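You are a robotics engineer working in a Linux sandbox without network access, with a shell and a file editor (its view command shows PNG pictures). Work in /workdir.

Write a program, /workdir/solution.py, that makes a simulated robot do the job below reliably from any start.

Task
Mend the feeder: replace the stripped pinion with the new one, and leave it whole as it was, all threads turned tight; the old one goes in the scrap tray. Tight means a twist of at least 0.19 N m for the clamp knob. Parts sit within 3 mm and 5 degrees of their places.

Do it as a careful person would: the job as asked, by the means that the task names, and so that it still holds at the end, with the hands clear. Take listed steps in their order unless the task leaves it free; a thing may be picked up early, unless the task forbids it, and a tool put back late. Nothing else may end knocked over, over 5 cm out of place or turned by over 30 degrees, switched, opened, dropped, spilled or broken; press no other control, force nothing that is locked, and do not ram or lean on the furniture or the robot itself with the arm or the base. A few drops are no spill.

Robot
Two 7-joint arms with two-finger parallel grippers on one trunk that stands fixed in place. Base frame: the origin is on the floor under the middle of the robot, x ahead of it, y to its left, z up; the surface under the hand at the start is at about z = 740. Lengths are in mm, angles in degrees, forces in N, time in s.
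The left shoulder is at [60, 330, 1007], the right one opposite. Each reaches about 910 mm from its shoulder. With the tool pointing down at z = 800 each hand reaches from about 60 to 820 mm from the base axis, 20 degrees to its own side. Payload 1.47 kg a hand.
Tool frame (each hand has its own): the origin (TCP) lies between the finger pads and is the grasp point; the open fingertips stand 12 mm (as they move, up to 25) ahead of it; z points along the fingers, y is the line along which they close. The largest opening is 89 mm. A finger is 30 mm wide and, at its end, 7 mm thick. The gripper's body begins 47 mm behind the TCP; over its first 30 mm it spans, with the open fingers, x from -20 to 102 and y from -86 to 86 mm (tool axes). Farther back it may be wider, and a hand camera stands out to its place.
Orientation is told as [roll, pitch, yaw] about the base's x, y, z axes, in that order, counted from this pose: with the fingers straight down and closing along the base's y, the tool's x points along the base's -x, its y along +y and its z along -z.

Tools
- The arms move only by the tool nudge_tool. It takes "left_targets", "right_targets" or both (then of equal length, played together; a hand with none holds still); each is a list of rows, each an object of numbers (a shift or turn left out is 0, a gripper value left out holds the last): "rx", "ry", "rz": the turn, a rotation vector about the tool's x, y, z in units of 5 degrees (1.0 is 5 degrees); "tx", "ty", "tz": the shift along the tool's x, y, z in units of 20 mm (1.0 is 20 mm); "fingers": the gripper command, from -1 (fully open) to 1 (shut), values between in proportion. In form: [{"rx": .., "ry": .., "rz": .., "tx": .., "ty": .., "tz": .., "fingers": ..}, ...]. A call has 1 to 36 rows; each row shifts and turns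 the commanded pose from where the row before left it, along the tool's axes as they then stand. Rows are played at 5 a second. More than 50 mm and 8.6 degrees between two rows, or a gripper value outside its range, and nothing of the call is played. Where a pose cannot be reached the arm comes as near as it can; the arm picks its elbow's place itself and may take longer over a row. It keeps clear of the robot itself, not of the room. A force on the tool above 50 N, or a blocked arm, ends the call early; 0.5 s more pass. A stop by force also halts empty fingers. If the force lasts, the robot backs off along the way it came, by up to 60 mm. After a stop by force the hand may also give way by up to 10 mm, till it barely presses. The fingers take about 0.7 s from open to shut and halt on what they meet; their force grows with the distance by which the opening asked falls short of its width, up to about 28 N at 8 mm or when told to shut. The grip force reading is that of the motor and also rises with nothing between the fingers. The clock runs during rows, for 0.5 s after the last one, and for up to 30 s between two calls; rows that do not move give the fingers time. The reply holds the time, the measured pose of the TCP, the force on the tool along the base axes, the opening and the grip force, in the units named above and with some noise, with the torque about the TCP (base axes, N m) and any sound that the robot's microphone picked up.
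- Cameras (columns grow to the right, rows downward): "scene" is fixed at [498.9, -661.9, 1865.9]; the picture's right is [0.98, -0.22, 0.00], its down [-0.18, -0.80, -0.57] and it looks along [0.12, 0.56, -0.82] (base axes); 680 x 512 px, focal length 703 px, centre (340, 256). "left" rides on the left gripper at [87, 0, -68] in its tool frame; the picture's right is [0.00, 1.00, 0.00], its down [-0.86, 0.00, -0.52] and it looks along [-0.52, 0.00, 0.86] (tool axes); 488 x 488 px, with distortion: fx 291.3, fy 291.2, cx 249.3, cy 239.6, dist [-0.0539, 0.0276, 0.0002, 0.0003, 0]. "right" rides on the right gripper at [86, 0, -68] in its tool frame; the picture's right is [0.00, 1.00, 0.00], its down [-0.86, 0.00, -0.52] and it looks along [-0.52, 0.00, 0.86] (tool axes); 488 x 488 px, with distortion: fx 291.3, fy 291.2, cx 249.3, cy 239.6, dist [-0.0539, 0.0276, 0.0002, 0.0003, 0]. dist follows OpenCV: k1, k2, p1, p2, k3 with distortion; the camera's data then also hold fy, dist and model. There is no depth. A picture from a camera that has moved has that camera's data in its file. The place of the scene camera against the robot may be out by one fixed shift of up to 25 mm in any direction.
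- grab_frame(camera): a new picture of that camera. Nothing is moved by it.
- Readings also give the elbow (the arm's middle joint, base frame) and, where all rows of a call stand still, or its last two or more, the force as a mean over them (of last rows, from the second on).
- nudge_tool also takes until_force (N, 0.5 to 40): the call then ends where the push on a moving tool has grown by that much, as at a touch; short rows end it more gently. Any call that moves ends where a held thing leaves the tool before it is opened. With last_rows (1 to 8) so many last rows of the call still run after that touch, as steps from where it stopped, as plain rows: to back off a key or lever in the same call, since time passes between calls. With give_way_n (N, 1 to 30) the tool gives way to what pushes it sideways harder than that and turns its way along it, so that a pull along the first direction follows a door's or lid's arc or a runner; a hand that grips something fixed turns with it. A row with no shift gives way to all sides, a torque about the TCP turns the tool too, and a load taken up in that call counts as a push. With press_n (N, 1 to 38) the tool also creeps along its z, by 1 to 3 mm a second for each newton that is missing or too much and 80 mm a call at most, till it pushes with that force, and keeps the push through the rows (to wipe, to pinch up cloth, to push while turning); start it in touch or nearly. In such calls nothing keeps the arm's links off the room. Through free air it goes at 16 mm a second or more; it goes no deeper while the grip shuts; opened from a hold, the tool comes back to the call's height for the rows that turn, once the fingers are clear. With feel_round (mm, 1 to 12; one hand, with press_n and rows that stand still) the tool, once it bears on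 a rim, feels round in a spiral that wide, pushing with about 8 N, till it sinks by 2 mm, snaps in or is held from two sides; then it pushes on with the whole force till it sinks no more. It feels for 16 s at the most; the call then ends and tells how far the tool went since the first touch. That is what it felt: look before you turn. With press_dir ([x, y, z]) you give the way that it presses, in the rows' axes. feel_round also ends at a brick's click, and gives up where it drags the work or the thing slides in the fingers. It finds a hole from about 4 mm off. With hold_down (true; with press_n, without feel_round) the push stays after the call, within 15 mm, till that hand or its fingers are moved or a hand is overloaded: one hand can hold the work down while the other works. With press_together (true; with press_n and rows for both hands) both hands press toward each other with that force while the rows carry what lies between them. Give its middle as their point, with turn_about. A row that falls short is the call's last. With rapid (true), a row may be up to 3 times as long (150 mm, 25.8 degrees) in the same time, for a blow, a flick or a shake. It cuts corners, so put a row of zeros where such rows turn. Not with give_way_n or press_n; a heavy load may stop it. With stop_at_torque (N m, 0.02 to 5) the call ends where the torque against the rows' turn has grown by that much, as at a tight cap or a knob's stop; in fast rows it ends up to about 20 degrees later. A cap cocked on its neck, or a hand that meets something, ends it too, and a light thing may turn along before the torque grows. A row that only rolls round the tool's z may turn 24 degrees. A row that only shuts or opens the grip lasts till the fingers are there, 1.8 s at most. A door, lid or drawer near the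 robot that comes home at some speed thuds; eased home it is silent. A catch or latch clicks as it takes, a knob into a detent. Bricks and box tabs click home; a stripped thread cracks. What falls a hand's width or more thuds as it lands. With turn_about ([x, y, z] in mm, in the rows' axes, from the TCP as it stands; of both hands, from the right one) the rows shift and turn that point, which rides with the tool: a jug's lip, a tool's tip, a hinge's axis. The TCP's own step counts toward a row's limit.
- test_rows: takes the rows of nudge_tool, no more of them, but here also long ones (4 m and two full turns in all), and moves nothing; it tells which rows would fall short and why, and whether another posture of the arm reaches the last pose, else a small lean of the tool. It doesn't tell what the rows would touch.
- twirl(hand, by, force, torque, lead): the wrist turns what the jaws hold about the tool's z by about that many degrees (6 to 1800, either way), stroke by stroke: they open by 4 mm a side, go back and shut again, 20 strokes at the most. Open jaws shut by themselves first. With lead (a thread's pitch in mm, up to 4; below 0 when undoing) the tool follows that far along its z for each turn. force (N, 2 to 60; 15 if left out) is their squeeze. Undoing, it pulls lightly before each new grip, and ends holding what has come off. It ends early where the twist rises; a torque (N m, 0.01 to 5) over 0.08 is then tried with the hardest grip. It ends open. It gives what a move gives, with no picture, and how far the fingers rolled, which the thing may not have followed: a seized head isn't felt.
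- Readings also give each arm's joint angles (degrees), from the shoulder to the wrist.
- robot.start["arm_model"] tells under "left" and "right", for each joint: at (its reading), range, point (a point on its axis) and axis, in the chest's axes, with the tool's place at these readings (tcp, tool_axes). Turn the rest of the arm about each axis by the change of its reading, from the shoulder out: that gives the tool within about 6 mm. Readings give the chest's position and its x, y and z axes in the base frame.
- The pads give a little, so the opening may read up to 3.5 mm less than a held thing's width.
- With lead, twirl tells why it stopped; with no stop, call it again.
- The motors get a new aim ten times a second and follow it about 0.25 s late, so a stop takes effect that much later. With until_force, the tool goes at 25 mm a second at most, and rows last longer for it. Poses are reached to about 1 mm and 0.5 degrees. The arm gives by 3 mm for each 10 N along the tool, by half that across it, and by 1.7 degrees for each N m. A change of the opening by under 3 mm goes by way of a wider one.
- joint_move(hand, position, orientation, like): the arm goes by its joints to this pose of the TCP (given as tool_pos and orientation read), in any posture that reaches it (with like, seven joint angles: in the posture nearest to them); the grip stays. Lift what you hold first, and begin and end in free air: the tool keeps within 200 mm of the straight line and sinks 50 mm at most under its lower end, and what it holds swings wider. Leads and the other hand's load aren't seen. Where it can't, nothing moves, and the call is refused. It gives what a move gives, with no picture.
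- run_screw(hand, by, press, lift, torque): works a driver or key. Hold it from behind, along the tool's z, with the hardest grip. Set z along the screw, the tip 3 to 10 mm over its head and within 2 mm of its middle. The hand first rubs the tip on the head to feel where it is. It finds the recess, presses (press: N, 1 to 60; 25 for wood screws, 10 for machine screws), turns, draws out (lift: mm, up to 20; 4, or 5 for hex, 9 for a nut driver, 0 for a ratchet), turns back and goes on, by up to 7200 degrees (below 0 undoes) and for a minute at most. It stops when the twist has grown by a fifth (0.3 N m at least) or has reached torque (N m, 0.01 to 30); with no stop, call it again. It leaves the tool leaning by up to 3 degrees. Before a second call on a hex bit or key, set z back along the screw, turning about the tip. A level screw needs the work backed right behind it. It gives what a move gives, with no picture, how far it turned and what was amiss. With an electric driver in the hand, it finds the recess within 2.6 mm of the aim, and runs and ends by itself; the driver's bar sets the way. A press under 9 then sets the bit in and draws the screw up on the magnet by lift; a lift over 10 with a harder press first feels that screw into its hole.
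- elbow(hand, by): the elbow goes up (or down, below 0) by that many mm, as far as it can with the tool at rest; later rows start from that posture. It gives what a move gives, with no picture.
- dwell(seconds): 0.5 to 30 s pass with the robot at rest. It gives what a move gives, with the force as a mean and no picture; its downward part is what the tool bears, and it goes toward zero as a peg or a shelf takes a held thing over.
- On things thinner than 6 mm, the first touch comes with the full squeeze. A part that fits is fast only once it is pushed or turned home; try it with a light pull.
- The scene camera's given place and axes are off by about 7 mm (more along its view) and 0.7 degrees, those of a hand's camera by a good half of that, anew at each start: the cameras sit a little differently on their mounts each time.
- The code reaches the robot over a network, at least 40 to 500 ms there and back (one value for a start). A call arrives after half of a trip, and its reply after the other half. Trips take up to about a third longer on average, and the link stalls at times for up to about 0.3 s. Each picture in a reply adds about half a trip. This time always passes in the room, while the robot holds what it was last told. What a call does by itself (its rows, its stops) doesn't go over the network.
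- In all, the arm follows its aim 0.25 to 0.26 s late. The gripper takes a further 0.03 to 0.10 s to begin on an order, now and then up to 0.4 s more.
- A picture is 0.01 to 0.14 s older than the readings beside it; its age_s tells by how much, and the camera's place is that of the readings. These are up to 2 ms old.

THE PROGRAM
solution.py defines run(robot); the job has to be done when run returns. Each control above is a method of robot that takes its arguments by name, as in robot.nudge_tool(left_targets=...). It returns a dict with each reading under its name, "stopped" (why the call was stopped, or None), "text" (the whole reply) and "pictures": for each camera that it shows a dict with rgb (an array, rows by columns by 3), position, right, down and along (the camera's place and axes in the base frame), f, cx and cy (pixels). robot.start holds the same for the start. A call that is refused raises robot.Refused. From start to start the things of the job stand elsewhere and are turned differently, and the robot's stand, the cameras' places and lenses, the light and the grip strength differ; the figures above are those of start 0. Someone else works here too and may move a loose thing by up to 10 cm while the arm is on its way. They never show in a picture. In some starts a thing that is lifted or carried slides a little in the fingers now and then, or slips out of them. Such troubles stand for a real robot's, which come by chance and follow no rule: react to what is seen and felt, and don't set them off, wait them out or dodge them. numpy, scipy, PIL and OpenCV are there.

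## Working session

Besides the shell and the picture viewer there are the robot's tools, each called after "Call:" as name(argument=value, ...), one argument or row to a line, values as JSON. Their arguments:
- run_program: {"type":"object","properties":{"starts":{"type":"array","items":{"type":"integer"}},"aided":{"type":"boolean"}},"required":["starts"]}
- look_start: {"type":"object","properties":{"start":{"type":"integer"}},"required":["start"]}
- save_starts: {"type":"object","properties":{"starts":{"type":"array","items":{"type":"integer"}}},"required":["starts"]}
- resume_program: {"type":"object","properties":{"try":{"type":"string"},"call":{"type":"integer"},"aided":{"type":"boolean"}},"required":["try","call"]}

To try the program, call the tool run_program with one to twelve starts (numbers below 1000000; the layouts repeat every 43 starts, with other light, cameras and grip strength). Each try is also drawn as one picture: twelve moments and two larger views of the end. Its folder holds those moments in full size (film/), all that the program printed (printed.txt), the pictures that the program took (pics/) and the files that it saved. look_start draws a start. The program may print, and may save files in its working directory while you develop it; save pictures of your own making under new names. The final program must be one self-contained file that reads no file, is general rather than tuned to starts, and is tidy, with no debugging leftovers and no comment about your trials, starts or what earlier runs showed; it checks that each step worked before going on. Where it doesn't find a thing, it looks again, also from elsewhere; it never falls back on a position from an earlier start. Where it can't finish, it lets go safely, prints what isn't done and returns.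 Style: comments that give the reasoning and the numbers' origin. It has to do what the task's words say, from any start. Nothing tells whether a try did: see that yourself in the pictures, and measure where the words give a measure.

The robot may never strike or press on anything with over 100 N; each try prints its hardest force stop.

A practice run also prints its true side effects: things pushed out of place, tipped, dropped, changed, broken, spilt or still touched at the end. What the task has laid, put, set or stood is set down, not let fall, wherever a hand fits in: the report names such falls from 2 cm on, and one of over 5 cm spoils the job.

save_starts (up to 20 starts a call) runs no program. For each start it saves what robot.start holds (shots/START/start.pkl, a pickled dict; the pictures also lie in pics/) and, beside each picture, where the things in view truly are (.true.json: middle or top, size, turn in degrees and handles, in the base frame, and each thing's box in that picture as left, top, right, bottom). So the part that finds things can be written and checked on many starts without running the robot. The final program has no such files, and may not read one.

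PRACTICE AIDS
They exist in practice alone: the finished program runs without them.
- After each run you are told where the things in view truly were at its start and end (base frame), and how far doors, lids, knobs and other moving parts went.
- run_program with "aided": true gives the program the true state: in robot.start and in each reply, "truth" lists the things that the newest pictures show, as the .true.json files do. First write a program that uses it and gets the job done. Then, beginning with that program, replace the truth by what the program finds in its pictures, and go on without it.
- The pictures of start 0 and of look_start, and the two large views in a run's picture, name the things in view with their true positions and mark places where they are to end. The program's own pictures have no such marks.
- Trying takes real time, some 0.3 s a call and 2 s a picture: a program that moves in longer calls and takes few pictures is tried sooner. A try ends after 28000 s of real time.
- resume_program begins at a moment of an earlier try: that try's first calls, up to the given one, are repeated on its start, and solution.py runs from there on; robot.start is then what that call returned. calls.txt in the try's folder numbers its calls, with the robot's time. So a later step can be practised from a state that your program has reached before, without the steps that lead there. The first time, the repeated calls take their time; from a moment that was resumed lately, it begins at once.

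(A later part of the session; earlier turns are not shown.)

```bash
cd /workdir && cat src/3_vision.py src/4_arm.py
```

```text
# ---------------------------------------------------------------- pictures

BENCH_RGB = np.array([130.0, 150.0, 157.0])   # pictures are balanced to make the bench this colour

# Ranges of hue, saturation and value in a balanced picture: first the plain colour, then how it
# looks in glare or in the red glow of the tray.
COLOURS = {
    "green": [((115, 168), (0.22, 1), (12, 255))],
    "teal": [((176, 200), (0.48, 1), (35, 400)), ((174, 191), (0.25, 1), (135, 400))],
    "orange": [((9, 32), (0.55, 1), (28, 400)), ((8, 28), (0.3, 1), (150, 400))],
    "red": [((-25, 7), (0.45, 1), (30, 400)), ((-25, 7), (0.25, 1), (130, 400))],
    "beige": [((29, 70), (0.10, 0.55), (35, 400)), ((14, 60), (0.2, 0.9), (30, 400))],
    "pale": [((25, 60), (0.12, 0.3), (50, 400))],
    "brass": [((28, 85), (0.15, 1), (18, 400))],
    "black": [((0, 360), (0, 1), (0, 24)), ((0, 360), (0, 0.28), (0, 42)), ((-140, 100), (0, 0.28), (0, 75)),
              ((0, 360), (0, 0.09), (0, 75)), ((-10, 60), (0, 0.78), (0, 42)), ((-20, 70), (0, 0.12), (0, 125))],
    "paper": [((-25, 110), (0.025, 0.22), (95, 400))],
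    "bench": [((150, 250), (0.02, 0.45), (50, 400))],
}


def has_colour(rgb, name, shades=None):
    hue, sat, value = np.moveaxis(cv2.cvtColor(rgb, cv2.COLOR_RGB2HSV), -1, 0)
    return np.any([((hue - h0) % 360 <= h1 - h0) & (sat >= s0) & (sat <= s1) & (value >= v0) & (value <= v1)
                   for (h0, h1), (s0, s1), (v0, v1) in COLOURS[name][:shades]], axis=0)


def sample(image, pixels):
    """Values of an image at a 2-D array of places; 0 outside it."""
    pixels = np.clip(pixels, -9, 4000).astype(np.float32)
    return cv2.remap(image, pixels, None, cv2.INTER_LINEAR)


def camera_pose(picture):
    u, _, v = np.linalg.svd(np.array([picture[k] for k in ("right", "down", "along")]).T)
    return Pose(picture["position"], u @ v)


class View:
    """One picture of a hand camera.

    seat is the camera's given pose in the tool frame, and mount the error of that (shift, then
    turn, in the camera's axes); this array is shared by all its views and corrected in place.
    """

    def __init__(self, picture, seat, mount, tool, opening):
        self.mount, self.tool, self.opening = mount, tool, opening
        self.nominal = tool @ seat
        self.focal = np.array([picture["f"], picture.get("fy", picture["f"])])
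        self.centre = np.array([picture["cx"], picture["cy"]])
        self.dist = np.array(picture.get("dist", np.zeros(5)), float)
        self.rgb = picture["rgb"].astype(np.float32)
        self.shape = self.rgb.shape[:2]
        # The blue-grey bench fills much of any picture, and so gives the camera's brightness and colour cast.
        red, green, blue = self.rgb.reshape(-1, 3).T
        bench = (green > 75) & (red > 0.72 * green) & (red < 0.97 * green) & (blue > 0.92 * green)
        if bench.mean() > 0.05:
            self.rgb *= BENCH_RGB / np.median(self.rgb.reshape(-1, 3)[bench], axis=0)
        self.smooth = cv2.GaussianBlur(self.rgb, (0, 0), 0.8)
        self.find_hand()

    def find_hand(self):
        """Marks the pixels that the hand itself covers."""
        self.own = self.draw([self.tool(piece) for piece in finger_pieces(self.opening) + [PALM]])
        self.masks = {}

    def camera(self):
        return self.nominal @ Pose(self.mount[:3], turn(self.mount[3:]))

    def flat(self, points):
        """Undistorted image coordinates at unit focal length."""
        local = self.camera().inverse()(points)
        return local[..., :2] / np.maximum(local[..., 2:], 5.0)

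    def distort(self, flat):
        r2 = np.minimum((flat ** 2).sum(-1, keepdims=True), 2.0)
        k1, k2, p1, p2, k3 = self.dist
        bent = (flat * (1 + r2 * (k1 + r2 * (k2 + r2 * k3)))
                + 2 * flat[..., :1] * flat[..., 1:] * [p1, p2] + (r2 + 2 * flat ** 2) * [p2, p1])
        return bent * self.focal + self.centre

    def project(self, points):
        return self.distort(self.flat(points))

    def on_level(self, pixels, z):
        """Where the rays of these pixels meet the height z."""
        pixels = np.asarray(pixels, float)
        flat = (pixels - self.centre) / self.focal
        for _ in range(5):
            flat = flat + (pixels - self.distort(flat)) / self.focal
        camera = self.camera()
        rays = np.concatenate([flat, np.ones_like(flat[..., :1])], -1) @ camera.R.T
        return camera.p + rays * (z - camera.p[2]) / np.minimum(rays[..., 2:], -1e-3)

    def clear(self, pixels):
        """Which pixels are in the picture and not behind the hand itself."""
        col, row = np.moveaxis(np.round(pixels).astype(int), -1, 0)
        inside = (col > 1) & (row > 1) & (col < self.shape[1] - 2) & (row < self.shape[0] - 2)
        return inside & ~self.own[row * inside, col * inside]

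    def mask(self, colour):
        if colour not in self.masks:
            self.masks[colour] = has_colour(self.smooth, colour) & ~self.own
        return self.masks[colour]

    def draw(self, pieces, margin=0):
        """Mask of the pixels that convex pieces cover, or come within a margin of."""
        mask = np.zeros(self.shape, np.uint8)
        for piece in pieces:
            hull = cv2.convexHull(self.flat(piece).astype(np.float32))[:, 0]
            share = np.linspace(0, 1, 4, endpoint=False)[:, None]
            rim = hull[:, None] + share * (np.roll(hull, -1, 0) - hull)[:, None]
            pixels = np.clip(self.distort(rim.reshape(-1, 2)), -3000, 3000)
            cv2.fillPoly(mask, [np.round(8 * pixels).astype(np.int32)], 1, shift=3)
        return cv2.dilate(mask, np.ones((2 * margin + 1,) * 2)) > 0

    def outline(self, pieces, pose):
        """Points of a solid (its own frame) on its outline, and the outward normals in the picture."""
        points, normals, hulls = [], [], []
        for piece in pieces:
            flat = self.flat(pose(piece)) * self.focal
            order = cv2.convexHull(flat.astype(np.float32), returnPoints=False)[:, 0]
            following = np.roll(order, -1)
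            sides = flat[following] - flat[order]
            lengths = norm(sides) + 1e-9
            outward = sides[:, ::-1] * [1, -1] / lengths[:, None]
            ends = np.cumsum(lengths)
            along = np.arange(1.0, ends[-1], max(2.0, ends[-1] / 250))
            side = np.searchsorted(ends, along)
            share = ((ends[side] - along) / lengths[side])[:, None]
            points.append(share * piece[order[side]] + (1 - share) * piece[following[side]])
            normals.append(outward[side])
            hulls.append((outward, (outward * flat[order]).sum(1)))
        points, normals = np.concatenate(points), np.concatenate(normals)
        beside = self.flat(pose(points)) * self.focal + 1.5 * normals
        free = np.all([(beside @ n.T - d).max(1) > 0 for n, d in hulls], axis=0)
        return points[free], normals[free]

    def edges(self, pieces, pose, colour, reach, any_edge):
        """Pairs outline points with the nearest place, within reach pixels, where the colour ends.

        With any_edge, another sharp edge will do where glare has taken the colour away.
        Gives the points, their normals, those places, and the share of the visible outline that found one.
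        """
        points, normals = self.outline(pieces, pose)
        pixels = self.project(pose(points))
        seen = self.clear(pixels) & self.clear(pixels + 4 * normals)
        points, normals, pixels = points[seen], normals[seen], pixels[seen]
        if not len(points):
            return points, normals, pixels, 0.0
        steps = np.arange(-reach - 1.5, reach + 1.6, 0.5)
        profile = sample(self.smooth, pixels[:, None] + steps[:, None] * normals[:, None])
        hit, jump = has_colour(profile, colour), norm(profile[:, 5:] - profile[:, :-5])
        ends = hit[:, :-5] & hit[:, 2:-3] & ~hit[:, 3:-2] & ~hit[:, 5:] & (jump > 10)
        sharp = any_edge & (jump > 18) & (jump == maximum_filter1d(jump, 7))
        sharp[:, [0, -1]] = False
        offsets = steps[2:-3] + 0.25
        doubt = abs(offsets) + np.where(ends, 0, np.where(sharp, reach, np.inf))
        pixels = pixels + offsets[doubt.argmin(1), None] * normals
        # The true edge is where the colours on both sides mix evenly, whatever the thresholds were.
        steps = np.linspace(-2.5, 2.5, 11)
        for _ in range(2):
            profile = sample(self.rgb, pixels[:, None] + steps[:, None] * normals[:, None])
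            contrast = profile[:, 0] - profile[:, -1]
            mix = np.einsum("nkc,nc->nk", profile - profile[:, -1:], contrast) / (norm(contrast) ** 2 + 1)[:, None]
            pixels = pixels + 0.5 * (np.clip(mix, 0, 1).sum(1) - 5.5)[:, None] * normals
        found = (ends | sharp).any(1) & (norm(contrast) > 18)
        return points[found], normals[found], pixels[found], found.mean()


def fit(scene, start, spread, reaches, any_edge=False):
    """Adjusts parameters until the outlines of solids lie on the edges in the pictures.

    scene(parameters) lists (view, pieces, pose, colour).  spread says how far
    each parameter is expected from start.  Gives the parameters and the share
    of each outline that ends up within about a pixel of an edge.
    """
    start = np.array(start, float)
    values = np.r_[start, 0.0]       # the last one takes up the even swelling of outlines by blur
    for reach in reaches:
        pairs = [view.edges(*solid, reach, any_edge) for view, *solid in scene(values[:-1])]

        def misfits(v):
            return [((view.project(pose(points)) - pixels) * normals).sum(1) + v[-1]
                    for (view, _, pose, _), (points, normals, pixels, _) in zip(scene(v[:-1]), pairs)]

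        values = least_squares(lambda v: np.concatenate(misfits(v) + [(v[:-1] - start) / spread, 6 * v[-1:]]),
                               values, loss="soft_l1", f_scale=reach / 8, max_nfev=12).x
    shares = [pair[3] * np.mean(abs(gap) < 1.2) if len(gap) else 0.0 for gap, pair in zip(misfits(values), pairs)]
    return values[:-1], np.array(shares)


def refine(part, pose, views, spread, reaches=(8, 4, 2), axes=np.eye(3)):
    """Fits a part's pose.  spread: the shifts along the axes and turns about them that are likely; 0 holds one."""
    free = np.flatnonzero(spread[:5 if part.pieces is KNOB else 6])      # a knob looks the same at any yaw
    middle = pose(part.middle)

    def moved(values):
        change = np.zeros(6)
        change[free] = values
        turned = turn(axes @ change[3:]) @ pose.R
        return Pose(middle + axes @ change[:3] - turned @ part.middle, turned)

    values, shares = fit(lambda v: [(view, part.pieces, moved(v), part.colour) for view in views],
                         np.zeros(len(free)), np.array(spread, float)[free], reaches, any_edge=True)
    return moved(values), shares.mean()


def blobs(mask):
    """The connected patches of a mask, without specks and thin lines."""
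    mask = cv2.morphologyEx(mask.astype(np.uint8), cv2.MORPH_OPEN, np.ones((3, 3)))
    count, labels, stats, _ = cv2.connectedComponentsWithStats(cv2.morphologyEx(mask, cv2.MORPH_CLOSE, np.ones((5, 5))))
    return [labels == k for k in range(1, count) if stats[k, cv2.CC_STAT_AREA] > 60]


def pixels_of(mask):
    return cv2.findNonZero(mask.astype(np.uint8))[:, 0] if mask.any() else np.zeros((1, 2))


def overlap(first, second):
    return np.count_nonzero(first & second) / max(np.count_nonzero(first | second), 1)


def triangulate(views, pixels):
    """The point nearest to the rays of one pixel in each view."""
    origins = np.array([view.camera().p for view in views])
    rays = np.array([view.on_level(pixel, BENCH) for view, pixel in zip(views, pixels)]) - origins
    across = np.eye(3) - rays[:, None] * rays[:, :, None] / norm(rays)[:, None, None] ** 2
    return np.linalg.lstsq(across.sum(0), np.einsum("nij,nj->i", across, origins), rcond=None)[0]


def recognise(part, views, patches, level_under):
    """The pose in which a part best makes these patches in two or more views.

    Gives how well it does (0 to 1), its lead over the best pose that is another way up, and the pose.
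    """
    centres = [pixels_of(patch).mean(0) for patch in patches]

    def shapes(pose):
        return [view.draw(part.solid(pose)) & ~view.own for view in views]

    def likeness(pose):
        return np.mean([overlap(shape, patch) for shape, patch in zip(shapes(pose), patches)])

    def centred(axes):
        middle = triangulate(views, centres)
        drawn = shapes(Pose(middle - axes @ part.middle, axes))
        middle = triangulate(views, [view.project(middle) + centre - pixels_of(shape).mean(0)
                                     for view, centre, shape in zip(views, centres, drawn)])
        return Pose(middle - axes @ part.middle, axes)

    guesses = []
    for tilt in part.rests:
        yaws = np.arange(0, 30, 6) if part.round and tilt % 180 == 0 else np.arange(0, 180, 10)
        for half in (0, 180)[:2 if tilt % 180 else 1]:
            guesses.append(max((centred(spin(yaw + half) @ turn([tilt, 0, 0])) for yaw in yaws), key=likeness))

    def best(starts, spread):
        fits = [refine(part, pose, views, spread, (12, 6, 3, 2)) for pose in starts]
        note("recognise", part.name, [v.name for v in views], [(round(p.tilt), round(part.bottom(p), 1), round(s, 2), round(likeness(p), 2)) for p, s in fits])
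        fits = [((share + likeness(pose)) / 2, pose) for pose, share in fits]
        score, pose = max(fits, key=lambda result: result[0])
        rivals = [other for other, rival in fits if rival.R[:, 2] @ pose.R[:, 2] < 0.8]
        return score, score - max(rivals, default=0), pose

    # Resting on the level below it, its height and tilt are given, which tells top from bottom.
    # Only if that fits clearly worse is it taken to lie on something else.
    level = level_under(triangulate(views, centres))
    result = best([part.resting(g(part.middle), g.R, level) for g in guesses], (9, 9, 0, 0, 0, 15))
    if result[0] < 0.85 and len(part.rests) > 1:
        free = best(guesses, (9, 9, 9, 9, 9, 15))
        if free[0] > result[0] + 0.08 and part.bottom(free[2]) > BENCH - 3:
            return free
    return result


def with_bore_aligned(pose, views):
    """The teeth repeat every 30 degrees, the hexagon every 60: turns a pinion's frame so that x meets a corner.

    On a circle between the bore's flats (4.2 mm) and corners (4.85 mm), the corners are the dark places.
    """
    ring = np.c_[circle(4.5, 72), np.full(72, 26.0)]
    wave = np.cos(6 * np.arctan2(ring[:, 1], ring[:, 0]))
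    light = sum(np.log(sample(view.rgb, view.project(pose(ring))[None])[0].sum(1) + 1) @ wave for view in views)
    note("bore", round(light, 2))
    return pose @ Pose(R=spin(30 if light > 0 else 0))


# ---------------------------------------------------------------- arms

OUT_OF_REACH = "out of reach"


def tool_pose(p, yaw, lean=(0, 0, 0)):
    """Fingers down, turned by yaw, then leant about a level axis."""
    return Pose(p, turn(lean) @ spin(yaw) @ FINGERS_DOWN)


def lean_of(axis):
    """The shortest turn from straight up to this axis."""
    side = np.cross(UP, axis)
    return side / (norm(side) + 1e-12) * np.degrees(np.arctan2(norm(side), axis[2]))


class Link:
    """The robot and its latest readings."""

    def __init__(self, robot):
        self.robot, self.readings = robot, robot.start

    def call(self, control, **arguments):
        try:
            reply = getattr(self.robot, control)(**arguments)
        except self.robot.Refused as refusal:
            raise Trouble(f"{control} was refused: {refusal}")
        if "left_tool_pos" in reply:
            self.readings = reply
        return reply


class Arm:
    def __init__(self, link, side):
        self.link, self.side = link, side
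        self.sign = 1 if side == "left" else -1
        self.shoulder = np.array([60.0, 330.0 * self.sign, link.readings["chest position"][2]])
        self.home = np.array([320.0, 400.0 * self.sign, 1030.0])      # where its TCP waits
        self.seat, self.mount = None, np.zeros(6)                     # of its camera: see View

    def read(self, name):
        return np.array(self.link.readings[f"{self.side}_{name}"], float)

    @property
    def tool(self):
        turned = Rotation.from_euler("xyz", self.read("orientation"), degrees=True).as_matrix()
        return Pose(self.read("tool_pos"), turned @ FINGERS_DOWN)

    @property
    def opening(self):
        return float(self.read("grip_width"))

    @property
    def swivel(self):
        """How far the elbow has swung to one side."""
        return abs(self.read("joint angles")[2])

    def coordinates(self, pose=None):
        """Place, lean and yaw of a pose (or the present one), the yaw wound as the last joint is."""
        middle = self.sign * (175 + (0 if pose else self.read("joint angles")[6]))
        pose = pose or self.tool
        lean = lean_of(-pose.R[:, 2])
        yaw = heading((turn(-lean) @ pose.R @ FINGERS_DOWN)[:, 0])
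        return np.r_[pose.p, lean, middle + wrap(yaw - middle)]

    def wrist(self, pose):
        """The wrist lies 247 mm behind the TCP and 76 mm aside, on the side that faces the shoulder or the bench."""
        aside = (self.shoulder - pose.p) * [1, 1, 0] @ pose.R
        return pose(np.r_[76 * aside[:2] / (norm(aside[:2]) + 1e-9), -247])

    def stretch(self, pose):
        """Distance from shoulder to wrist as a share of the straight arm (298 + 351 mm)."""
        return norm(self.wrist(pose) - self.shoulder) / 649

    def strain(self, pose):
        """A cost for working nearly straight or tightly folded."""
        return 600 * max(0, abs(self.stretch(pose) - 0.65) - 0.23)

    def reaches(self, pose):
        """The range of yaw is what the last joint allows all over the bench.  The other hand needs room to wait."""
        aloof = min(norm((point - self.home * [1, -1, 1])[:2]) for point in (pose.p, self.wrist(pose))) > 260
        return aloof and 0.25 < self.stretch(pose) < 0.975 and 38 <= self.sign * self.coordinates(pose)[6] <= 301

    def play(self, rows, **options):
        """Plays rows; tells why they were stopped, if they were."""
        for first in range(0, len(rows), 36):
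            reply = self.link.call("nudge_tool", **{f"{self.side}_targets": rows[first:first + 36]}, **options)
            if "left the tool" in (reply["stopped"] or ""):
                raise Trouble("a part slipped out of the fingers")
            if reply["stopped"]:
                return reply["stopped"]
            if OUT_OF_REACH in reply["text"]:
                return OUT_OF_REACH
        return None

    def rows(self, poses, step):
        """Rows that lead straight from pose to pose, by at most step mm and 8 degrees (of the 8.6 allowed) each."""
        rows, here = [], self.tool
        for pose in poses:
            change = here.inverse() @ pose
            twist = turn_of(change.R)
            count = int(max(norm(change.p) / step, norm(twist) / 8)) + 1
            for k in range(count):
                values = np.r_[change.p @ turn(twist * k / count) / 20, twist / 5] / count
                rows.append(dict(zip(("tx", "ty", "tz", "rx", "ry", "rz"), values.tolist())))
            here = pose
        return rows

    def move(self, *poses, step=30.0, **options):
        return self.play(self.rows(poses, step), **options)

    def settle(self, pose, within=0.5):
        """The joints move in jumps of about a millimetre but are read finely: aim again until near."""
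        for attempt in range(14):
            here = self.tool
            gap, twist = pose.p - here.p, turn_of(here.R.T @ pose.R)
            near = max(norm(gap[:2]), 0.6 * abs(gap[2]), norm(twist)) < within * max(1, attempt / 7)
            if near or norm(self.read("contact_force")) > 5:
                break
            self.move(Pose(here.p + 0.6 * gap, here.R @ turn(0.5 * twist)))

    def grip(self, opening):
        self.play([{"fingers": float(1 - 2 * opening / WIDE)}])

    def rest(self, seconds=0.5):
        """Stands still and gives the mean force on the tool."""
        self.link.call("dwell", seconds=seconds)
        return self.read("contact_force")

    def look(self):
        self.rest()      # so that the picture and the readings tell of the same pose
        return self.view(self.link.call("grab_frame", camera=self.side))

    def view(self, reply):
        picture = reply["pictures"][self.side]
        self.seat = self.seat or self.tool.inverse() @ camera_pose(picture)
        return View(picture, self.seat, self.mount, self.tool, self.opening)
```

```bash
cd /workdir && cat src/5_bench.py
```

```text
# ---------------------------------------------------------------- getting about

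CELL = 5.0
GRID = np.stack(np.meshgrid(np.arange(330, 1000, CELL), np.arange(-560, 560, CELL), [BENCH],
                            indexing="ij"), -1)[:, :, 0]      # points on the bench, as far as the arms reach
CLUTTER = 30.0    # the height of the tray, the tallest of the loose things
MARGIN = 8.0      # kept to all obstacles on the way; a long move ends up to 4 mm off
PARKED = [-15, -42, 0, 142, 0, 80, -105]      # the joints of a waiting arm, with the elbow straight up


class Workplace:
    """What is known of the bench, and the ways of moving over it and looking at it.

    One arm works at a time while the other waits aside.
    """

    def __init__(self, robot):
        self.link = Link(robot)
        self.arms = [Arm(self.link, side) for side in ("left", "right")]
        self.knobs = [Part("clamp knob", KNOB, "black", 30, (0, 42, 90, 180), ((6.5, 16), (5, 16)), 1) for _ in STUDS]
        self.bridge = Part("gear bridge", BRIDGE, "teal", 180, (0, 90, 180), ((3, 16), (0, 8)), 14)
        self.old, self.new = [Part(name, PINION, colour, 60, (0, 90, 106, 180), ((15, 26), (0, 12)), 24)
                              for name, colour in (("stripped pinion", "beige"), ("new pinion", "orange"))]
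        self.tray = Part("scrap tray", TRAY, "red", 180)
        self.parts = self.knobs + [self.bridge, self.old, self.new, self.tray]
        self.held, self.in_hand = None, None        # the part in the fingers, and its pose in the tool frame
        self.feeder, self.card = None, None
        self.bare = np.zeros(GRID.shape[:2], bool)  # where the bench was empty when last seen
        self.bumps = []                             # where the fingertips have lately met something unseen

    def seat(self, x, z, yaw=0):
        return self.feeder @ Pose([x, 0, z], spin(yaw))

    # ---- obstacles

    def placed(self, *but):
        return [part for part in self.parts if part.known and part not in (*but, self.held)]

    def obstacles(self, *but):
        return ([block for part in self.placed(*but) for block in part.blocks()]
                + [Block(self.feeder, piece) for piece in FRAME if self.feeder]
                + ([Block(self.card, CARD)] if self.card else []) + self.bumps)

    @staticmethod
    def clearance(arm, pose, points, blocks):
        """The least distance to the blocks from the hand and from further points of the tool frame."""
        body, wrist = pose(HAND), arm.wrist(pose)
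        points = np.r_[body, pose(points)]
        gaps = [min(block.distance(points).min(), block.distance(wrist) - 60) for block in blocks]
        return min(gaps + [min(body[:, 2].min(), wrist[2] - 60) - BENCH - 15])

    def path(self, goal):
        """The way to a pose, rising over what lies between.  A part is carried low, where a fall does no harm."""
        arm, blocks = self.arm, self.obstacles()
        start, end = arm.coordinates(), arm.coordinates(goal)
        line = np.linspace(start, end, int(max(norm((end - start)[:2]) / 20, norm((end - start)[3:]) / 7.5)) + 2)
        points = surface(finger_pieces(arm.opening))
        if self.held:
            points = np.r_[points, self.in_hand(self.held.points)]
            line[1:-1, 2] = min(start[2], end[2])
        path = []
        for values in line:
            pose = tool_pose(values[:3], values[6], values[3:6])
            pose = pose.raised(max(0, BENCH + CLUTTER + MARGIN - pose(points)[:, 2].min()))
            while (gap := self.clearance(arm, pose, points, blocks)) < MARGIN:
                pose = pose.raised(max(MARGIN - gap, 4))
            path.append(pose)
        heights = [pose.p[2] for pose in path]
        return [pose.at_height(max(heights[max(k - 1, 0):k + 2])) for k, pose in enumerate(path)] + [goal]

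    def travel(self, goal, within=4):
        """Goes to a pose.  A way that grazes the edge of the arm's reach ends a little off, and is taken up again."""
        arm = self.arm
        for attempt in range(4):
            stop = arm.move(*self.path(goal))
            if not stop or (stop == OUT_OF_REACH and norm(arm.tool.p - goal.p) < within):
                return
            if stop != OUT_OF_REACH:
                break
            if attempt:      # it is stuck there: ease it back towards its own side
                back = (arm.home - arm.tool.p) * [1, 1, 0]
                arm.move(arm.tool.shifted(50 * back / max(norm(back), 50)), step=5, until_force=4)
        raise Trouble(f"the {arm.side} arm was stopped: {stop}")

    def park(self):
        """Takes the arm aside.  Its elbow wanders as it works, and is set upright again there."""
        arm, yaw = self.arm, 90 * self.arm.sign
        self.travel(tool_pose(arm.home, yaw), within=80)
        if arm.swivel > 35:
            with contextlib.suppress(Trouble):      # it can also work as it is
                self.link.call("joint_move", hand=arm.side, position=arm.home.tolist(), orientation=[0, 0, yaw],
                               like=PARKED)

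    def use(self, arm):
        if arm is not self.arm:
            self.park()
            self.arm = arm
        if arm.swivel > 60:
            self.park()

    # ---- looking

    def on_grid(self, view, mask):
        """Which cells of the bench a view shows, and a mask's value at each."""
        hidden = view.draw([self.feeder(box((-82, 82), (-44, 44), (0, 112)))]
                           + (self.held.solid(view.tool @ self.in_hand) if self.held else []), margin=10)
        hidden |= cv2.dilate(view.own.astype(np.uint8), np.ones((15, 15))) > 0
        pixels = view.project(GRID)
        shown = (sample(np.float32(~hidden), pixels) > 0.99) & (norm(GRID - view.camera().p) < 520)
        return shown, sample(np.float32(mask), pixels) > 0.5

    def map_bench(self, view):
        shown, bare = self.on_grid(view, cv2.medianBlur(view.mask("bench").astype(np.uint8), 7))
        self.bare[shown] = bare[shown]

    def look(self):
        view = self.arm.look()
        self.map_bench(view)
        return view

    def look_at(self, point, distance, slanting=False, unlike=()):
        """Takes a picture of a point, from another side than the views given.  None if there is no way."""
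        blocks, options = self.obstacles(), []
        earlier = [point - view.camera().p for view in unlike]
        for arm, yaw, pitch, farther, ahead in itertools.product(
                self.arms, range(45, 300, 30), (-18, 0, 20, 40), (0, 50, 100), (0.42, 0.1)):
            # The point is to lie in the part of the picture that the fingers leave free.
            axes = spin(yaw * arm.sign) @ FINGERS_DOWN @ turn([0, pitch, 0])
            sight = axes @ [-np.sin(ahead), 0, np.cos(ahead)]
            pose = Pose(point - (distance + farther) * sight - axes @ [87, 0, -68], axes)
            if arm.reaches(pose):
                effort = abs(arm.coordinates(pose)[6] - arm.coordinates()[6]) / 3 + 120 * (arm is not self.arm)
                poor = 3 * abs(pitch + 18 * slanting) + farther - 30 * ahead + arm.strain(pose) / 2
                ray = point - np.outer(np.arange(25, distance, 10), sight)
                covered = max(0, 18 - min([18] + [block.distance(ray).min() for block in blocks]))
                angles = np.degrees(np.arccos([min(sight @ other / norm(other), 1) for other in earlier]))
                alike = np.maximum(0, 50 - angles).sum()
                options.append((effort + poor + 15 * covered + 10 * alike, arm, pose))
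        fingers = surface(finger_pieces(WIDE))
        for _, arm, pose in sorted(options, key=lambda option: option[0]):
            if (pose(fingers)[:, 2].min() > BENCH + CLUTTER + MARGIN
                    and self.clearance(arm, pose, fingers, blocks) > CLUTTER + MARGIN):
                self.use(arm)
                self.travel(pose, within=30)
                if arm.opening < WIDE - 5:
                    arm.grip(WIDE)
                return self.look()
        return None

    # ---- the feeder, the cameras and the leaflet

    def whole_feeder(self, pose, wheel_yaw=6):
        """The solids of the whole feeder, lowest first, with their colours."""
        return ([(HOUSING, pose, "green"), (WHEEL, pose @ Pose([AXLE, 0, 0], spin(wheel_yaw)), "brass"),
                 (BRIDGE, pose.raised(POSTS), "teal")]
                + [(KNOB[:1], pose @ Pose([x, 0, CLAMP]), "black") for x in STUDS])

    def spot_feeder(self, view):
        """Tries the feeder's model on each teal patch; the drawings on the leaflet don't match it in size."""
        best = (0.0, None)
        for patch in blobs(view.mask("teal")):
            points = view.on_level(pixels_of(patch), BENCH + CLAMP + 3)
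            centre, (length, width), angle = cv2.minAreaRect(points[:, :2].astype(np.float32))
            angle += 90 * (width > length)
            for yaw, slide in itertools.product((angle, angle + 180), (-14, -7, 0, 7, 14)):      # knobs hide its ends
                pose = Pose([*centre, BENCH], spin(yaw)) @ Pose([slide, 0, 0])
                covered, shares = view.own, []
                for pieces, place, colour in self.whole_feeder(pose)[::-1]:
                    shape = view.draw([place(piece) for piece in pieces[:3]]) & ~covered
                    shares.append(np.count_nonzero(shape & view.mask(colour)) / (np.count_nonzero(shape) + 20))
                    covered = covered | shape
                if np.mean(shares) > best[0]:
                    best = (np.mean(shares), pose)
        note("spot", view.name, round(best[0], 2), best[1] and (best[1].p, round(best[1].yaw)))
        return best

    def find_feeder(self):
        """Searches the bench from a height that clears everything on it.  Gives the picture that shows the feeder."""
        self.arm = self.arms[1]
        for x, y in ((590, 0), (620, 200), (620, -200), (440, 150), (440, -150)):
            self.use(self.arms[y < 0])
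            self.travel(tool_pose([x, y, 1035], 180 * self.arm.sign), within=30)
            view = self.arm.look()
            score, pose = self.spot_feeder(view)
            if score > 0.55:
                self.feeder = pose
                return view
        raise Trouble("the feeder was not found")

    def calibrate(self, views):
        """Fits the feeder's pose and the errors of the cameras' mounts together.

        An error of a mount turns with the hand and the feeder doesn't, so views at several yaws tell them apart.
        """
        def scene(values):
            self.arms[0].mount[:], self.arms[1].mount[:] = values[5:11], values[11:]
            self.feeder = Pose(values[:3], spin(values[3]))
            return [(view, *solid) for view in views for solid in self.whole_feeder(self.feeder, values[4])
                    if solid[0] is not BRIDGE]

        start = np.r_[self.feeder.p[:2], BENCH, self.feeder.yaw, 6, self.arms[0].mount, self.arms[1].mount]
        values, shares = fit(scene, start, [20, 20, 1, 5, 5] + 2 * [5, 5, 5, 1, 1, 1], (24, 16, 8, 4, 2, 2))
        scene(values)
        note("calibrate", values, shares.reshape(-1, 4).mean(0))
        for view in views:
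            view.find_hand()
        if shares.mean() < 0.35:
            raise Trouble("the feeder does not match its model")

    def find_card(self, views):
        """The leaflet's foot is the straight line, 420 mm long, with bare bench before it and paper behind it."""
        bare, paper = [np.any([np.logical_and(*self.on_grid(view, view.mask(colour))) for view in views], axis=0)
                       for colour in ("bench", "paper")]
        paper &= ~bare
        offsets = np.stack(np.meshgrid(*2 * [CELL * np.arange(-48, 49)], indexing="ij"), -1)
        best = 100      # cells: a stretch of about 80 mm
        for yaw in np.arange(-60, 60, 1.5):
            depth, along = np.moveaxis(offsets @ spin(yaw)[:2, :2], -1, 0)
            behind = (depth >= 0) & (depth < 30) & (abs(along) < 210)
            around = (depth > -30) & (depth < 10) & (abs(along) < 235) & ~behind
            score = sum(cv2.filter2D(np.float32(cells), -1, np.float32(weights), borderType=cv2.BORDER_CONSTANT)
                        for cells, weights in ((paper, behind - 2 * around), (bare, -1 * behind)))
            if score.max() > best:
                best = score.max()
                self.card = Pose(GRID.reshape(-1, 3)[score.argmax()], spin(yaw)) @ CARD_LEAN
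        note("card", best, self.card and (self.card.p, round(self.card.yaw)))

    def survey(self):
        """Looks at the feeder from six sides with either hand, then finds the tray and the new pinion."""
        views = [self.find_feeder()]
        self.find_card(views)
        for arm in self.arms:
            self.use(arm)
            for x, y, z, yaw, lean in ((-30, 70, 240, 90, 0), (0, 25, 160, 90, 0), (-25, 25, 160, 180, 0),
                                       (0, 10, 175, 270, 0), (-20, 20, 160, 135, 25), (-10, 30, 160, 45, 0)):
                outward = (self.feeder.p - arm.shoulder) * [1, 1, 0]
                outward /= norm(outward)
                pose = tool_pose(self.feeder.p + [x, y * arm.sign, z], yaw * arm.sign, lean * np.cross(outward, UP))
                while arm.stretch(pose) > 0.965:
                    pose = pose.shifted(-5 * outward)
                self.travel(pose, within=30)
                views.append(arm.look())
            self.calibrate(views)
            self.find_card(views)
        for view in views:
            self.map_bench(view)
        seats = [self.seat(x, CLAMP) for x in STUDS] + [self.seat(0, POSTS), self.seat(SHAFT, DECK, 30)]
        for part, seat in zip(self.knobs + [self.bridge, self.old], seats):
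            part.pose, part.seat, part.known = seat, seat, True
        self.new.seat = self.old.seat
        for part in (self.tray, self.new):
            self.find(part, views)

    # ---- loose parts

    def sightings(self, part, view, near):
        """Patches of the part's colour and about its size, each with its place, the nearest first."""
        others = [piece for other in self.placed(part) if other.pieces is part.pieces for piece in other.solid()]
        mask = view.mask(part.colour) & ~view.draw(others, margin=2)
        if part is self.old:      # only its paleness tells it from the brass wheel
            mask &= view.mask("pale") | ~view.draw([self.seat(AXLE, 0)(prism(circle(36), DECK, 70))], margin=2)
        found, plain = [], has_colour(view.smooth, part.colour, -1)
        for patch in blobs(mask):
            pixel, camera = pixels_of(patch).mean(0), view.camera()
            place = view.on_level(pixel, BENCH + DECK + 15)
            if (abs(self.feeder.inverse()(place)[:2]) > (85, 45)).any():
                place = view.on_level(pixel, BENCH + 12)
            area = np.count_nonzero(patch) * (camera.inverse()(place)[2] / view.focal[0]) ** 2
            printed = self.card and Block(self.card, CARD).distance(np.linspace(camera.p, place, 60)).min() < 0
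            if (0.2 < area / part.size[:2].prod() < 2.2 and plain[patch].mean() > 0.2 and not printed
                    and place[0] > 250 and abs(place[1]) < 600):
                found.append((place, patch))
        return sorted(found, key=lambda sighting: norm(sighting[0] - near))

    def level_under(self, place):
        if (abs(self.feeder.inverse()(place)[:2]) < (79, 42)).all():
            return self.feeder.p[2] + DECK
        return BENCH + 4 * self.in_tray(place)

    def in_tray(self, place):
        return self.tray.known and (abs(self.tray.pose.inverse()(place)) < (51, 46, 30)).all()

    def examine(self, part, place):
        """Looks closely at what may be the part, from two sides or, in doubt, more.  Tells whether it is.

        Slanting views show best which way up it is.
        """
        views, sighted, results = [], [], []
        while len(views) < 4 and (view := self.look_at(place, 150 + 0.55 * part.size[0], True, views)):
            views.append(view)
            found = self.sightings(part, view, place)
            if found and norm((found[0][0] - place)[:2]) < 60:
                sighted.append((view, found[0][1]))
                groups = [(other, sighted[-1]) for other in sighted[:-1]] + [sighted] * (len(sighted) > 2)
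                results += [recognise(part, *zip(*group), self.level_under) for group in groups]
                results = sorted((r for r in results if r[0] > 0.5), key=lambda r: r[0] + min(r[1], 0.15))
                place = results[-1][2](part.middle) if results else found[0][0]
            if not sighted or (results and results[-1][0] > 0.72 and results[-1][1] > 0.08):
                break
        if results:
            pose = results[-1][2]
            if part is self.bridge:      # its ends look alike; most likely it has turned the shorter way
                pose = max(part.alike(pose), key=lambda alike: alike.R[:, 0] @ part.pose.R[:, 0])
            part.unmoved = bool(part.pose) and norm(pose.p - part.pose.p) < 3
            part.pose = with_bore_aligned(pose, views) if part.pieces is PINION and pose.tilt < 8 else pose
            part.known = True
            audit("found", part)
        return part.known

    def find(self, part, views=()):
        """Finds a part: in the pictures given, then where it last was, then ever farther from there."""
        part.known = False
        last = np.r_[(part.pose or self.feeder).p[:2], BENCH]
        spots = ([self.feeder([x, y, 0]) for x, y in ((0, 70), (0, -70), (110, 0), (-110, 0))]
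                 + [np.array([x, y, BENCH]) for x in (400, 580, 760) for y in range(-400, 401, 200)])
        spots = [last] + sorted(spots, key=lambda spot: norm(spot - last))
        looks, tried = [(view, last) for view in views] + [(None, spot) for spot in spots], []
        while looks:
            view, spot = looks.pop(0)
            view = view or self.look_at(spot, 300)
            for place, _ in self.sightings(part, view, spot) if view else []:
                if norm(place - spot) < 180 + part.size[0] and sum(norm(place - other) < 30 for other in tried) < 2:
                    tried.append(place)
                    if self.examine(part, place):
                        return
                    if len(tried) < 4:      # it may have been moved meanwhile: look round there next
                        looks.insert(0, (None, place))
        raise Trouble(f"the {part.name} was not found")

    def confirm(self, part, view):
        """Checks in one picture that a part is where it is thought to be, and corrects that a little."""
        pose, share = refine(part, part.pose, [view], (3, 3, 0, 0, 0, 5))
        note("confirm", part.name, view.name, round(share, 2), pose.p - part.pose.p)
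        shape = view.draw(part.solid()) & ~view.own
        filled = np.count_nonzero(shape & view.mask(part.colour)) / (np.count_nonzero(shape) + 1)
        outlined = share > (0.35 if part is self.old else 0.55) and norm(pose.p - part.pose.p) < 6
        if outlined:
            part.pose = pose
        part.known = outlined or filled > 0.85      # in deep shade the outline is faint
        audit("confirmed", part)
        return part.known
```

```bash
cd /workdir && sed -n 1,330p src/6_job.py
```

```text
# ---------------------------------------------------------------- handling

HOVER = 45.0      # from this far above its grip the camera sees a part past the fingertips
PLAY = 13.0       # the fingers open by this much more than a part's width, where there is room
MEETING = [430, 0, BENCH + 180]      # between the arms, where level hands are clear of bench and feeder


class Handling(Workplace):
    """Taking parts, carrying them and setting them down."""

    def free_spots(self, part, near):
        """Places on the bench with room round them for the fingers, in easy reach of both arms; nearest first."""
        room = cv2.distanceTransform(np.pad(self.bare, 1).astype(np.uint8), cv2.DIST_L2, 5)[1:-1, 1:-1] * CELL
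        for block in self.obstacles(part):
            room = np.minimum(room, block.distance(GRID + 5 * UP))
        reach = np.max([norm((GRID - arm.shoulder)[..., :2]) for arm in self.arms], axis=0)
        cramped = np.maximum(0, part.size[0] / 2 + 40 - room)
        cost = norm((GRID - near)[..., :2]) + 8 * cramped + 6 * np.maximum(0, reach - 660)
        cost[room < 30] = np.inf
        spots = []
        while len(spots) < 6 and np.isfinite(cost.min()):
            spots.append(GRID.reshape(-1, 3)[cost.argmin()])
            cost[norm(GRID - spots[-1]) < 35] = np.inf
        return spots, room

    def bench_goals(self, part):
        """A function that lists, for given axes of the part, poses on the bench that differ from them in yaw."""
        spots, room = self.free_spots(part, part.pose.p)

        def goals(axes):
            for rank, spot in enumerate(spots):
                for yaw in range(0, 360, 30):
                    pose = part.resting(spot, spin(yaw) @ axes)
                    cells = (pose(part.points) - GRID[0, 0])[None, :, 1::-1] / CELL
                    gap = sample(np.float32(room), cells).min()
                    if gap > 12:
                        yield 25 * rank + 4 * max(0, 35 - gap), pose
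        return goals

    def passage(self, arm, pose, width, blocks):
        """The opening with which the fingers best go straight down round a width, and a cost for being cramped."""
        for play in (PLAY, 9, 5):
            fingers = surface(finger_pieces(max(0, width + play)))
            gap = min(self.clearance(arm, pose.raised(up), fingers, blocks) for up in (0, 20, 45, 80))
            if gap > play / 9:
                return min(width + play, WIDE), 20 * max(0, 6.5 - gap) + 15 * (PLAY - play)
            if gap < -4:
                break
        return min(width + 7, WIDE), np.inf

    def hindrance(self, arm, pose, width, blocks):
        """The cost of bringing the open hand down to a pose; infinite if it can't get there."""
        if arm.reaches(pose) and arm.reaches(pose.at_height(max(pose.p[2] + 20, BENCH + 130))):
            return self.passage(arm, pose, width, blocks)[1]
        return np.inf

    def plan(self, part, grips, goals):
        """Chooses arm, grip and goal for moving a part.  None if no grip serves at both ends.

        grips lists (cost, yaw, pitch, aside); goals(arm, grip, yaw) lists (cost, pose of the part).
        """
        blocks, best = self.obstacles(part), (np.inf, None)
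        for cost, yaw, pitch, aside in sorted(grips):
            if cost >= best[0]:
                break
            tool, width = part.grip(yaw, pitch, aside)
            grip = part.pose.inverse() @ tool
            for arm in self.arms:
                wound = arm.coordinates(tool)[6]
                base = (cost + arm.strain(tool) + self.hindrance(arm, tool, width, blocks)
                        + 20 * (arm is not self.arm) + abs(abs(wound) - 120) / 10)
                if base >= best[0]:
                    continue
                ends = [(base + extra + arm.strain(goal @ grip) + abs(arm.coordinates(goal @ grip)[6] - wound) / 5,
                         goal) for extra, goal in goals(arm, grip, yaw)]
                for total, goal in sorted(ends, key=lambda end: end[0]):
                    if total < best[0]:
                        total += self.hindrance(arm, goal @ grip, width, blocks)
                    if total < best[0]:
                        best = (total, (arm, grip, width, goal))
        if best[1]: note("plan", part.name, round(best[0]), best[1][0].side, best[1][0].coordinates(part.pose @ best[1][1]), best[1][0].coordinates(best[1][3] @ best[1][1]))
        return best[1]

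    @staticmethod
    def any_grips(part):
        """Straight grips first; leaning ones reach farther, shifted ones get at a part beside a wall."""
        yaws = [(0, yaw) for yaw in part.grip_yaws()]
        if part.round:      # gripped any other way it may turn in the fingers, but it comes along
            yaws += [(150 if angle % 90 else 60, yaws[0][1] + angle) for angle in range(15, 360, 15)]
        ways = ([(0, side * aside) for aside in ([8] if part.round else range(4, 45, 4)) for side in (-1, 1)]
                + [(pitch, 0) for pitch in (-15, *range(0, 51, 10))] + [(25, 10)])
        return [(cost + 4 * abs(pitch) + 8 * abs(aside), yaw, pitch, aside)
                for cost, yaw in yaws for pitch, aside in ways]

    def lower(self, part, pose):
        """Brings the open fingers down round a part, ready to stop at a touch."""
        arm = self.arm
        for stage, within in ((pose.raised(16), 1.2), (pose, 0.6)):
            if arm.move(stage, step=5, until_force=6):
                self.bumps += [Block(arm.tool, box((-12, 12), (side * (arm.opening / 2 + 4),), (TIP, TIP + 8)))
                               for side in (-1, 1)]
                part.known = False
                raise Trouble(f"the fingers met something on their way down to the {part.name}")
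            arm.settle(stage, within)

    def take(self, part, arm, grip, width):
        """Checks from close above that a part is still there, grips it, checks the width, and lifts it."""
        self.use(arm)
        self.travel(self.above(part.pose @ grip))
        arm.grip(self.passage(arm, part.pose @ grip, width, self.obstacles(part))[0])
        view = self.look()
        if not (part.near_seat(1) or self.confirm(part, view) or part.unmoved):      # a wall may hide it from here
            raise Trouble(f"the {part.name} is no longer where it was")
        self.lower(part, part.pose @ grip)
        arm.grip(0)
        self.hold(part)
        if not -5 < arm.opening - width < 3:
            raise Trouble(f"the grip on the {part.name} reads {arm.opening} mm, not {width:.0f}")
        self.lift()

    def above(self, pose, height=HOVER):
        """The pose raised for a look; by less where the arm doesn't reach so high."""
        while height > 24 and not self.arm.reaches(pose.raised(height)):
            height -= 5
        return pose.raised(height)

    def hold(self, part):
        self.held, self.in_hand = part, self.arm.tool.inverse() @ part.pose
        self.in_hand.p[1] -= self.in_hand(part.middle)[1]      # the fingers have centred it
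        self.bumps.clear()
        part.unmoved = False

    def lift(self):
        """Draws the held part straight up, clear of any stud or shaft, without forcing it."""
        arm, part = self.arm, self.held
        top = arm.tool.p[2] + part.depth + 7
        for _ in range(4):
            if arm.move(arm.tool.at_height(top), step=4, until_force=12, give_way_n=3) in (None, OUT_OF_REACH):
                return
        self.release()
        raise Trouble(f"the {part.name} does not come free")

    def carry(self, goal, height=HOVER):
        """Brings the held part over its goal and sees whether it has slid in the fingers."""
        part, arm = self.held, self.arm
        self.travel(self.above(goal @ self.in_hand.inverse(), height))
        view = self.look()
        if arm.opening < 4:
            raise Trouble("a part slipped out of the fingers")
        pose, share = refine(part, arm.tool @ self.in_hand, [view], (3, 0, 3, 0, 0, 10), (16, 8, 4, 2), arm.tool.R)
        audit_hand(self, view, pose, share)
        slide = self.in_hand.inverse() @ arm.tool.inverse() @ pose
        slid = norm(slide(part.middle) - part.middle) > 2 or norm(turn_of(slide.R)) > 3
        # Less than that is within the error of one picture, and the stripped pinion is too unlike its model.
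        if slid and share > 0.5 and part is not self.old:
            self.in_hand = arm.tool.inverse() @ pose
        return view

    def release(self):
        """Lets go, and draws the fingers out lengthwise.  A finger that lies under the part has little room to open."""
        part, arm = self.held, self.arm
        part.pose, part.known, self.held = arm.tool @ self.in_hand, False, None
        width = arm.opening + 2      # the pads have given a little
        arm.grip(width + 5 if abs(arm.tool.R[2, 1]) > 0.3 else self.passage(arm, arm.tool, width, self.obstacles())[0])
        top = self.above(arm.tool).p[2]
        arm.move(arm.tool @ Pose([0, 0, -20]), step=4)
        arm.move(arm.tool.at_height(top))

    def set_down(self, goal):
        """Lowers the held part till it bears, and only then lets go."""
        part, arm = self.held, self.arm
        target = goal @ self.in_hand.inverse()
        touched = (arm.move(target.raised(9), step=5, until_force=3.5)
                   or arm.move(target.raised(-9), step=1.5, until_force=3))
        gap = arm.tool.p[2] - target.p[2]
        note("set down", part.name, round(gap, 1))
        if not touched or gap > 14:
            raise Trouble(f"the {part.name} did not come to rest where it should")
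        self.release()
        part.pose = part.resting(part.pose(part.middle), goal.R, part.bottom(goal))
        part.known = abs(gap) < 2.5 and self.confirm(part, self.look())

    def shift(self, part, plan):
        *how, goal = plan
        self.take(part, *how)
        self.carry(goal)
        self.set_down(goal)

    def set_aside(self, part):
        """Moves a part, the same way up, to open bench."""
        goals = self.bench_goals(part)
        axes = part.pose.R
        if not part.round:      # lay it level
            axes = turn(np.degrees(np.arcsin(axes[2, 0])) * spin(part.pose.yaw)[:, 1]) @ axes

        def handy(arm, grip, yaw):
            """One that lies on its side is best left with its top towards the robot, for righting."""
            lying = part.round and 8 < part.pose.tilt < 172
            return [(cost + 3 * lying * abs(heading(-pose.R[:, 2])), pose) for cost, pose in goals(axes)]

        if plan := self.plan(part, self.any_grips(part), handy):
            self.shift(part, plan)
        else:
            self.draw_out(part)

    def draw_out(self, part):
        """Draws a part that the fingers can't get round away from the walls, with the shut fingertips on top of it."""
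        middle, top = part.pose(part.middle), part.pose(part.corners)[:, 2].max()
        walls = self.obstacles(part, self.old)      # the old pinion can be pushed along
        self.bumps.clear()
        blocks = self.obstacles(part)

        def gaps(way):
            return np.array([wall.distance(middle + np.linspace(0, way, 9)) for wall in walls])

        ways = [way for length in (6, 12, 20, 35, 50) for way in np.c_[circle(length), np.zeros(24)]
                if self.level_under(middle + way * (1 + 5 / length)) == self.level_under(middle)
                and gaps(way).min() > gaps(0 * UP).min() - 1]
        way = min(ways, key=lambda way: np.exp(-gaps(way)[:, -1] / 15).sum() + norm(way) / 300, default=0 * UP)
        poses = [tool_pose(middle + ahead * way / max(norm(way), 20), yaw).at_height(top + TIP)
                 for ahead in (0, 6) for yaw in range(0, 360, 15)]
        options = [(max(self.hindrance(arm, end, -PLAY, blocks) for end in (pose, pose.shifted(way))), arm, pose)
                   for pose in poses for arm in self.arms]
        cost, arm, pose = min(options, key=lambda option: max(option[0], 60))      # the first with room enough
        part.known = False
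        if cost == np.inf or not ways or part.near_seat(9):
            raise Trouble(f"the hands can't get at the {part.name}")
        self.use(arm)
        self.travel(self.above(pose))
        arm.grip(0)
        if arm.move(pose.raised(8), step=5, until_force=4) or arm.move(pose.raised(-6), step=1.5, until_force=3):
            arm.move(arm.tool.shifted(way), step=2, press_n=3)
        arm.move(self.above(arm.tool), step=10)
        arm.grip(WIDE)
        for thing in (self.tray, self.old):      # these may have come along
            if self.in_tray(middle) and self.in_tray(thing.pose.p):
                self.find(thing)

    def tip_up(self, part):
        """Tips a fallen part by one face towards upright; it drops through the last degrees itself.

        About the line of closing, the bench lets the hand swing from 52 degrees on one side to 28 on the
        camera's.  The bridge has to go across that line, and topples off its side at 20 degrees.
        Tells whether there was a way.
        """
        goals, pose = self.bench_goals(part), part.pose
        swing = min(pose.tilt, 80 if part.round else 40)
        pitch = max(0, swing - 28) if part.round else 0
        yaws = part.grip_yaws()[:1 if part.round and pose.tilt < 172 else None]

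        def tipped(arm, grip, yaw):
            axis = -spin(yaw)[:, 1] if part.round else spin(yaw)[:, 0]
            if pose.tilt < 172 and np.cross(pose.R[:, 2], UP) @ axis < 0:
                axis = -axis
            return goals(turn(swing * axis) @ pose.R)

        if plan := self.plan(part, [(abs(wrap(yaw - 180)), yaw, pitch, 0) for yaw in yaws], tipped):
            self.shift(part, plan)
        return bool(plan)

    def turn_over(self, part):
        """Gets the bridge off its back: one hand holds it out level, the other takes it from the opposite side.

        Tells whether there was a way.
        """
        def held_out(arm, grip, _):
            return [(0, tool_pose(MEETING, 180, [-90 * arm.sign, 0, 0]) @ grip.inverse())]

        if not (plan := self.plan(part, [(0, yaw, 0, 30) for yaw in part.grip_yaws()], held_out)):
            return False
        holder, grip, width, goal = plan
        other = next(arm for arm in self.arms if arm is not holder)
        self.take(part, holder, grip, width)
        self.carry(goal, 0)
        grasp = holder.tool @ Pose(self.in_hand.p + [30, 0, part.bands[0][0] + TIP], turn([180, 0, 0]))
        part.pose, self.held, self.arm = holder.tool @ self.in_hand, None, other
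        with contextlib.suppress(Trouble):      # then the first hand keeps it
            self.travel(grasp @ Pose([0, 0, -70]))
            other.grip(width + 2 * PLAY)
            if not other.move(grasp, step=5, until_force=5):
                other.settle(grasp)
                other.grip(0)
                if abs(other.opening - width) < 5:
                    holder, other = other, holder
        self.arm = other
        other.grip(width + 2 * PLAY)
        other.move(other.tool @ Pose([0, 0, -70]), step=10)
        self.park()
        self.arm = holder
        self.hold(part)
        self.travel(tool_pose(MEETING, 180).at_height(BENCH + 130), within=30)
        part.pose = holder.tool @ self.in_hand
        self.put_by()
        return True

    def put_by(self):
        """Sets the held part on open bench, as it is held."""
        arm, part, grip, blocks = self.arm, self.held, self.in_hand.inverse(), self.obstacles()
        goals = [(cost + abs(arm.coordinates(goal @ grip)[6] - arm.coordinates()[6]) / 5, goal)
                 for cost, goal in self.bench_goals(part)(part.pose.R)]
        for _, goal in sorted(goals, key=lambda option: option[0]):
            if self.hindrance(arm, goal @ grip, arm.opening, blocks) < np.inf:
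                self.carry(goal)
                return self.set_down(goal)
        raise Trouble(f"there is no room to set the {part.name} down")

    def recover(self):
        """Gets the hand free and empty after a step has failed."""
        arm, part = self.arm, self.held
        if part:
            part.pose, part.known = arm.tool @ self.in_hand, False
        if part and arm.opening > 4:
            self.lift()
            self.put_by()
            part.known = False
            return
        self.held = None
        if arm.read("grip_force") > 5:
            arm.grip(arm.opening + PLAY)
        arm.move(arm.tool.raised(40), step=5, until_force=15)
        arm.rest(2)       # what has fallen comes to rest

    def persist(self, step, part):
        """Repeats a step till it says that it is done, clearing up after each mishap."""
        mishaps, unsettled = [], False
        for _ in range(30):
            try:
                if unsettled:
                    self.recover()
                    unsettled = False
```

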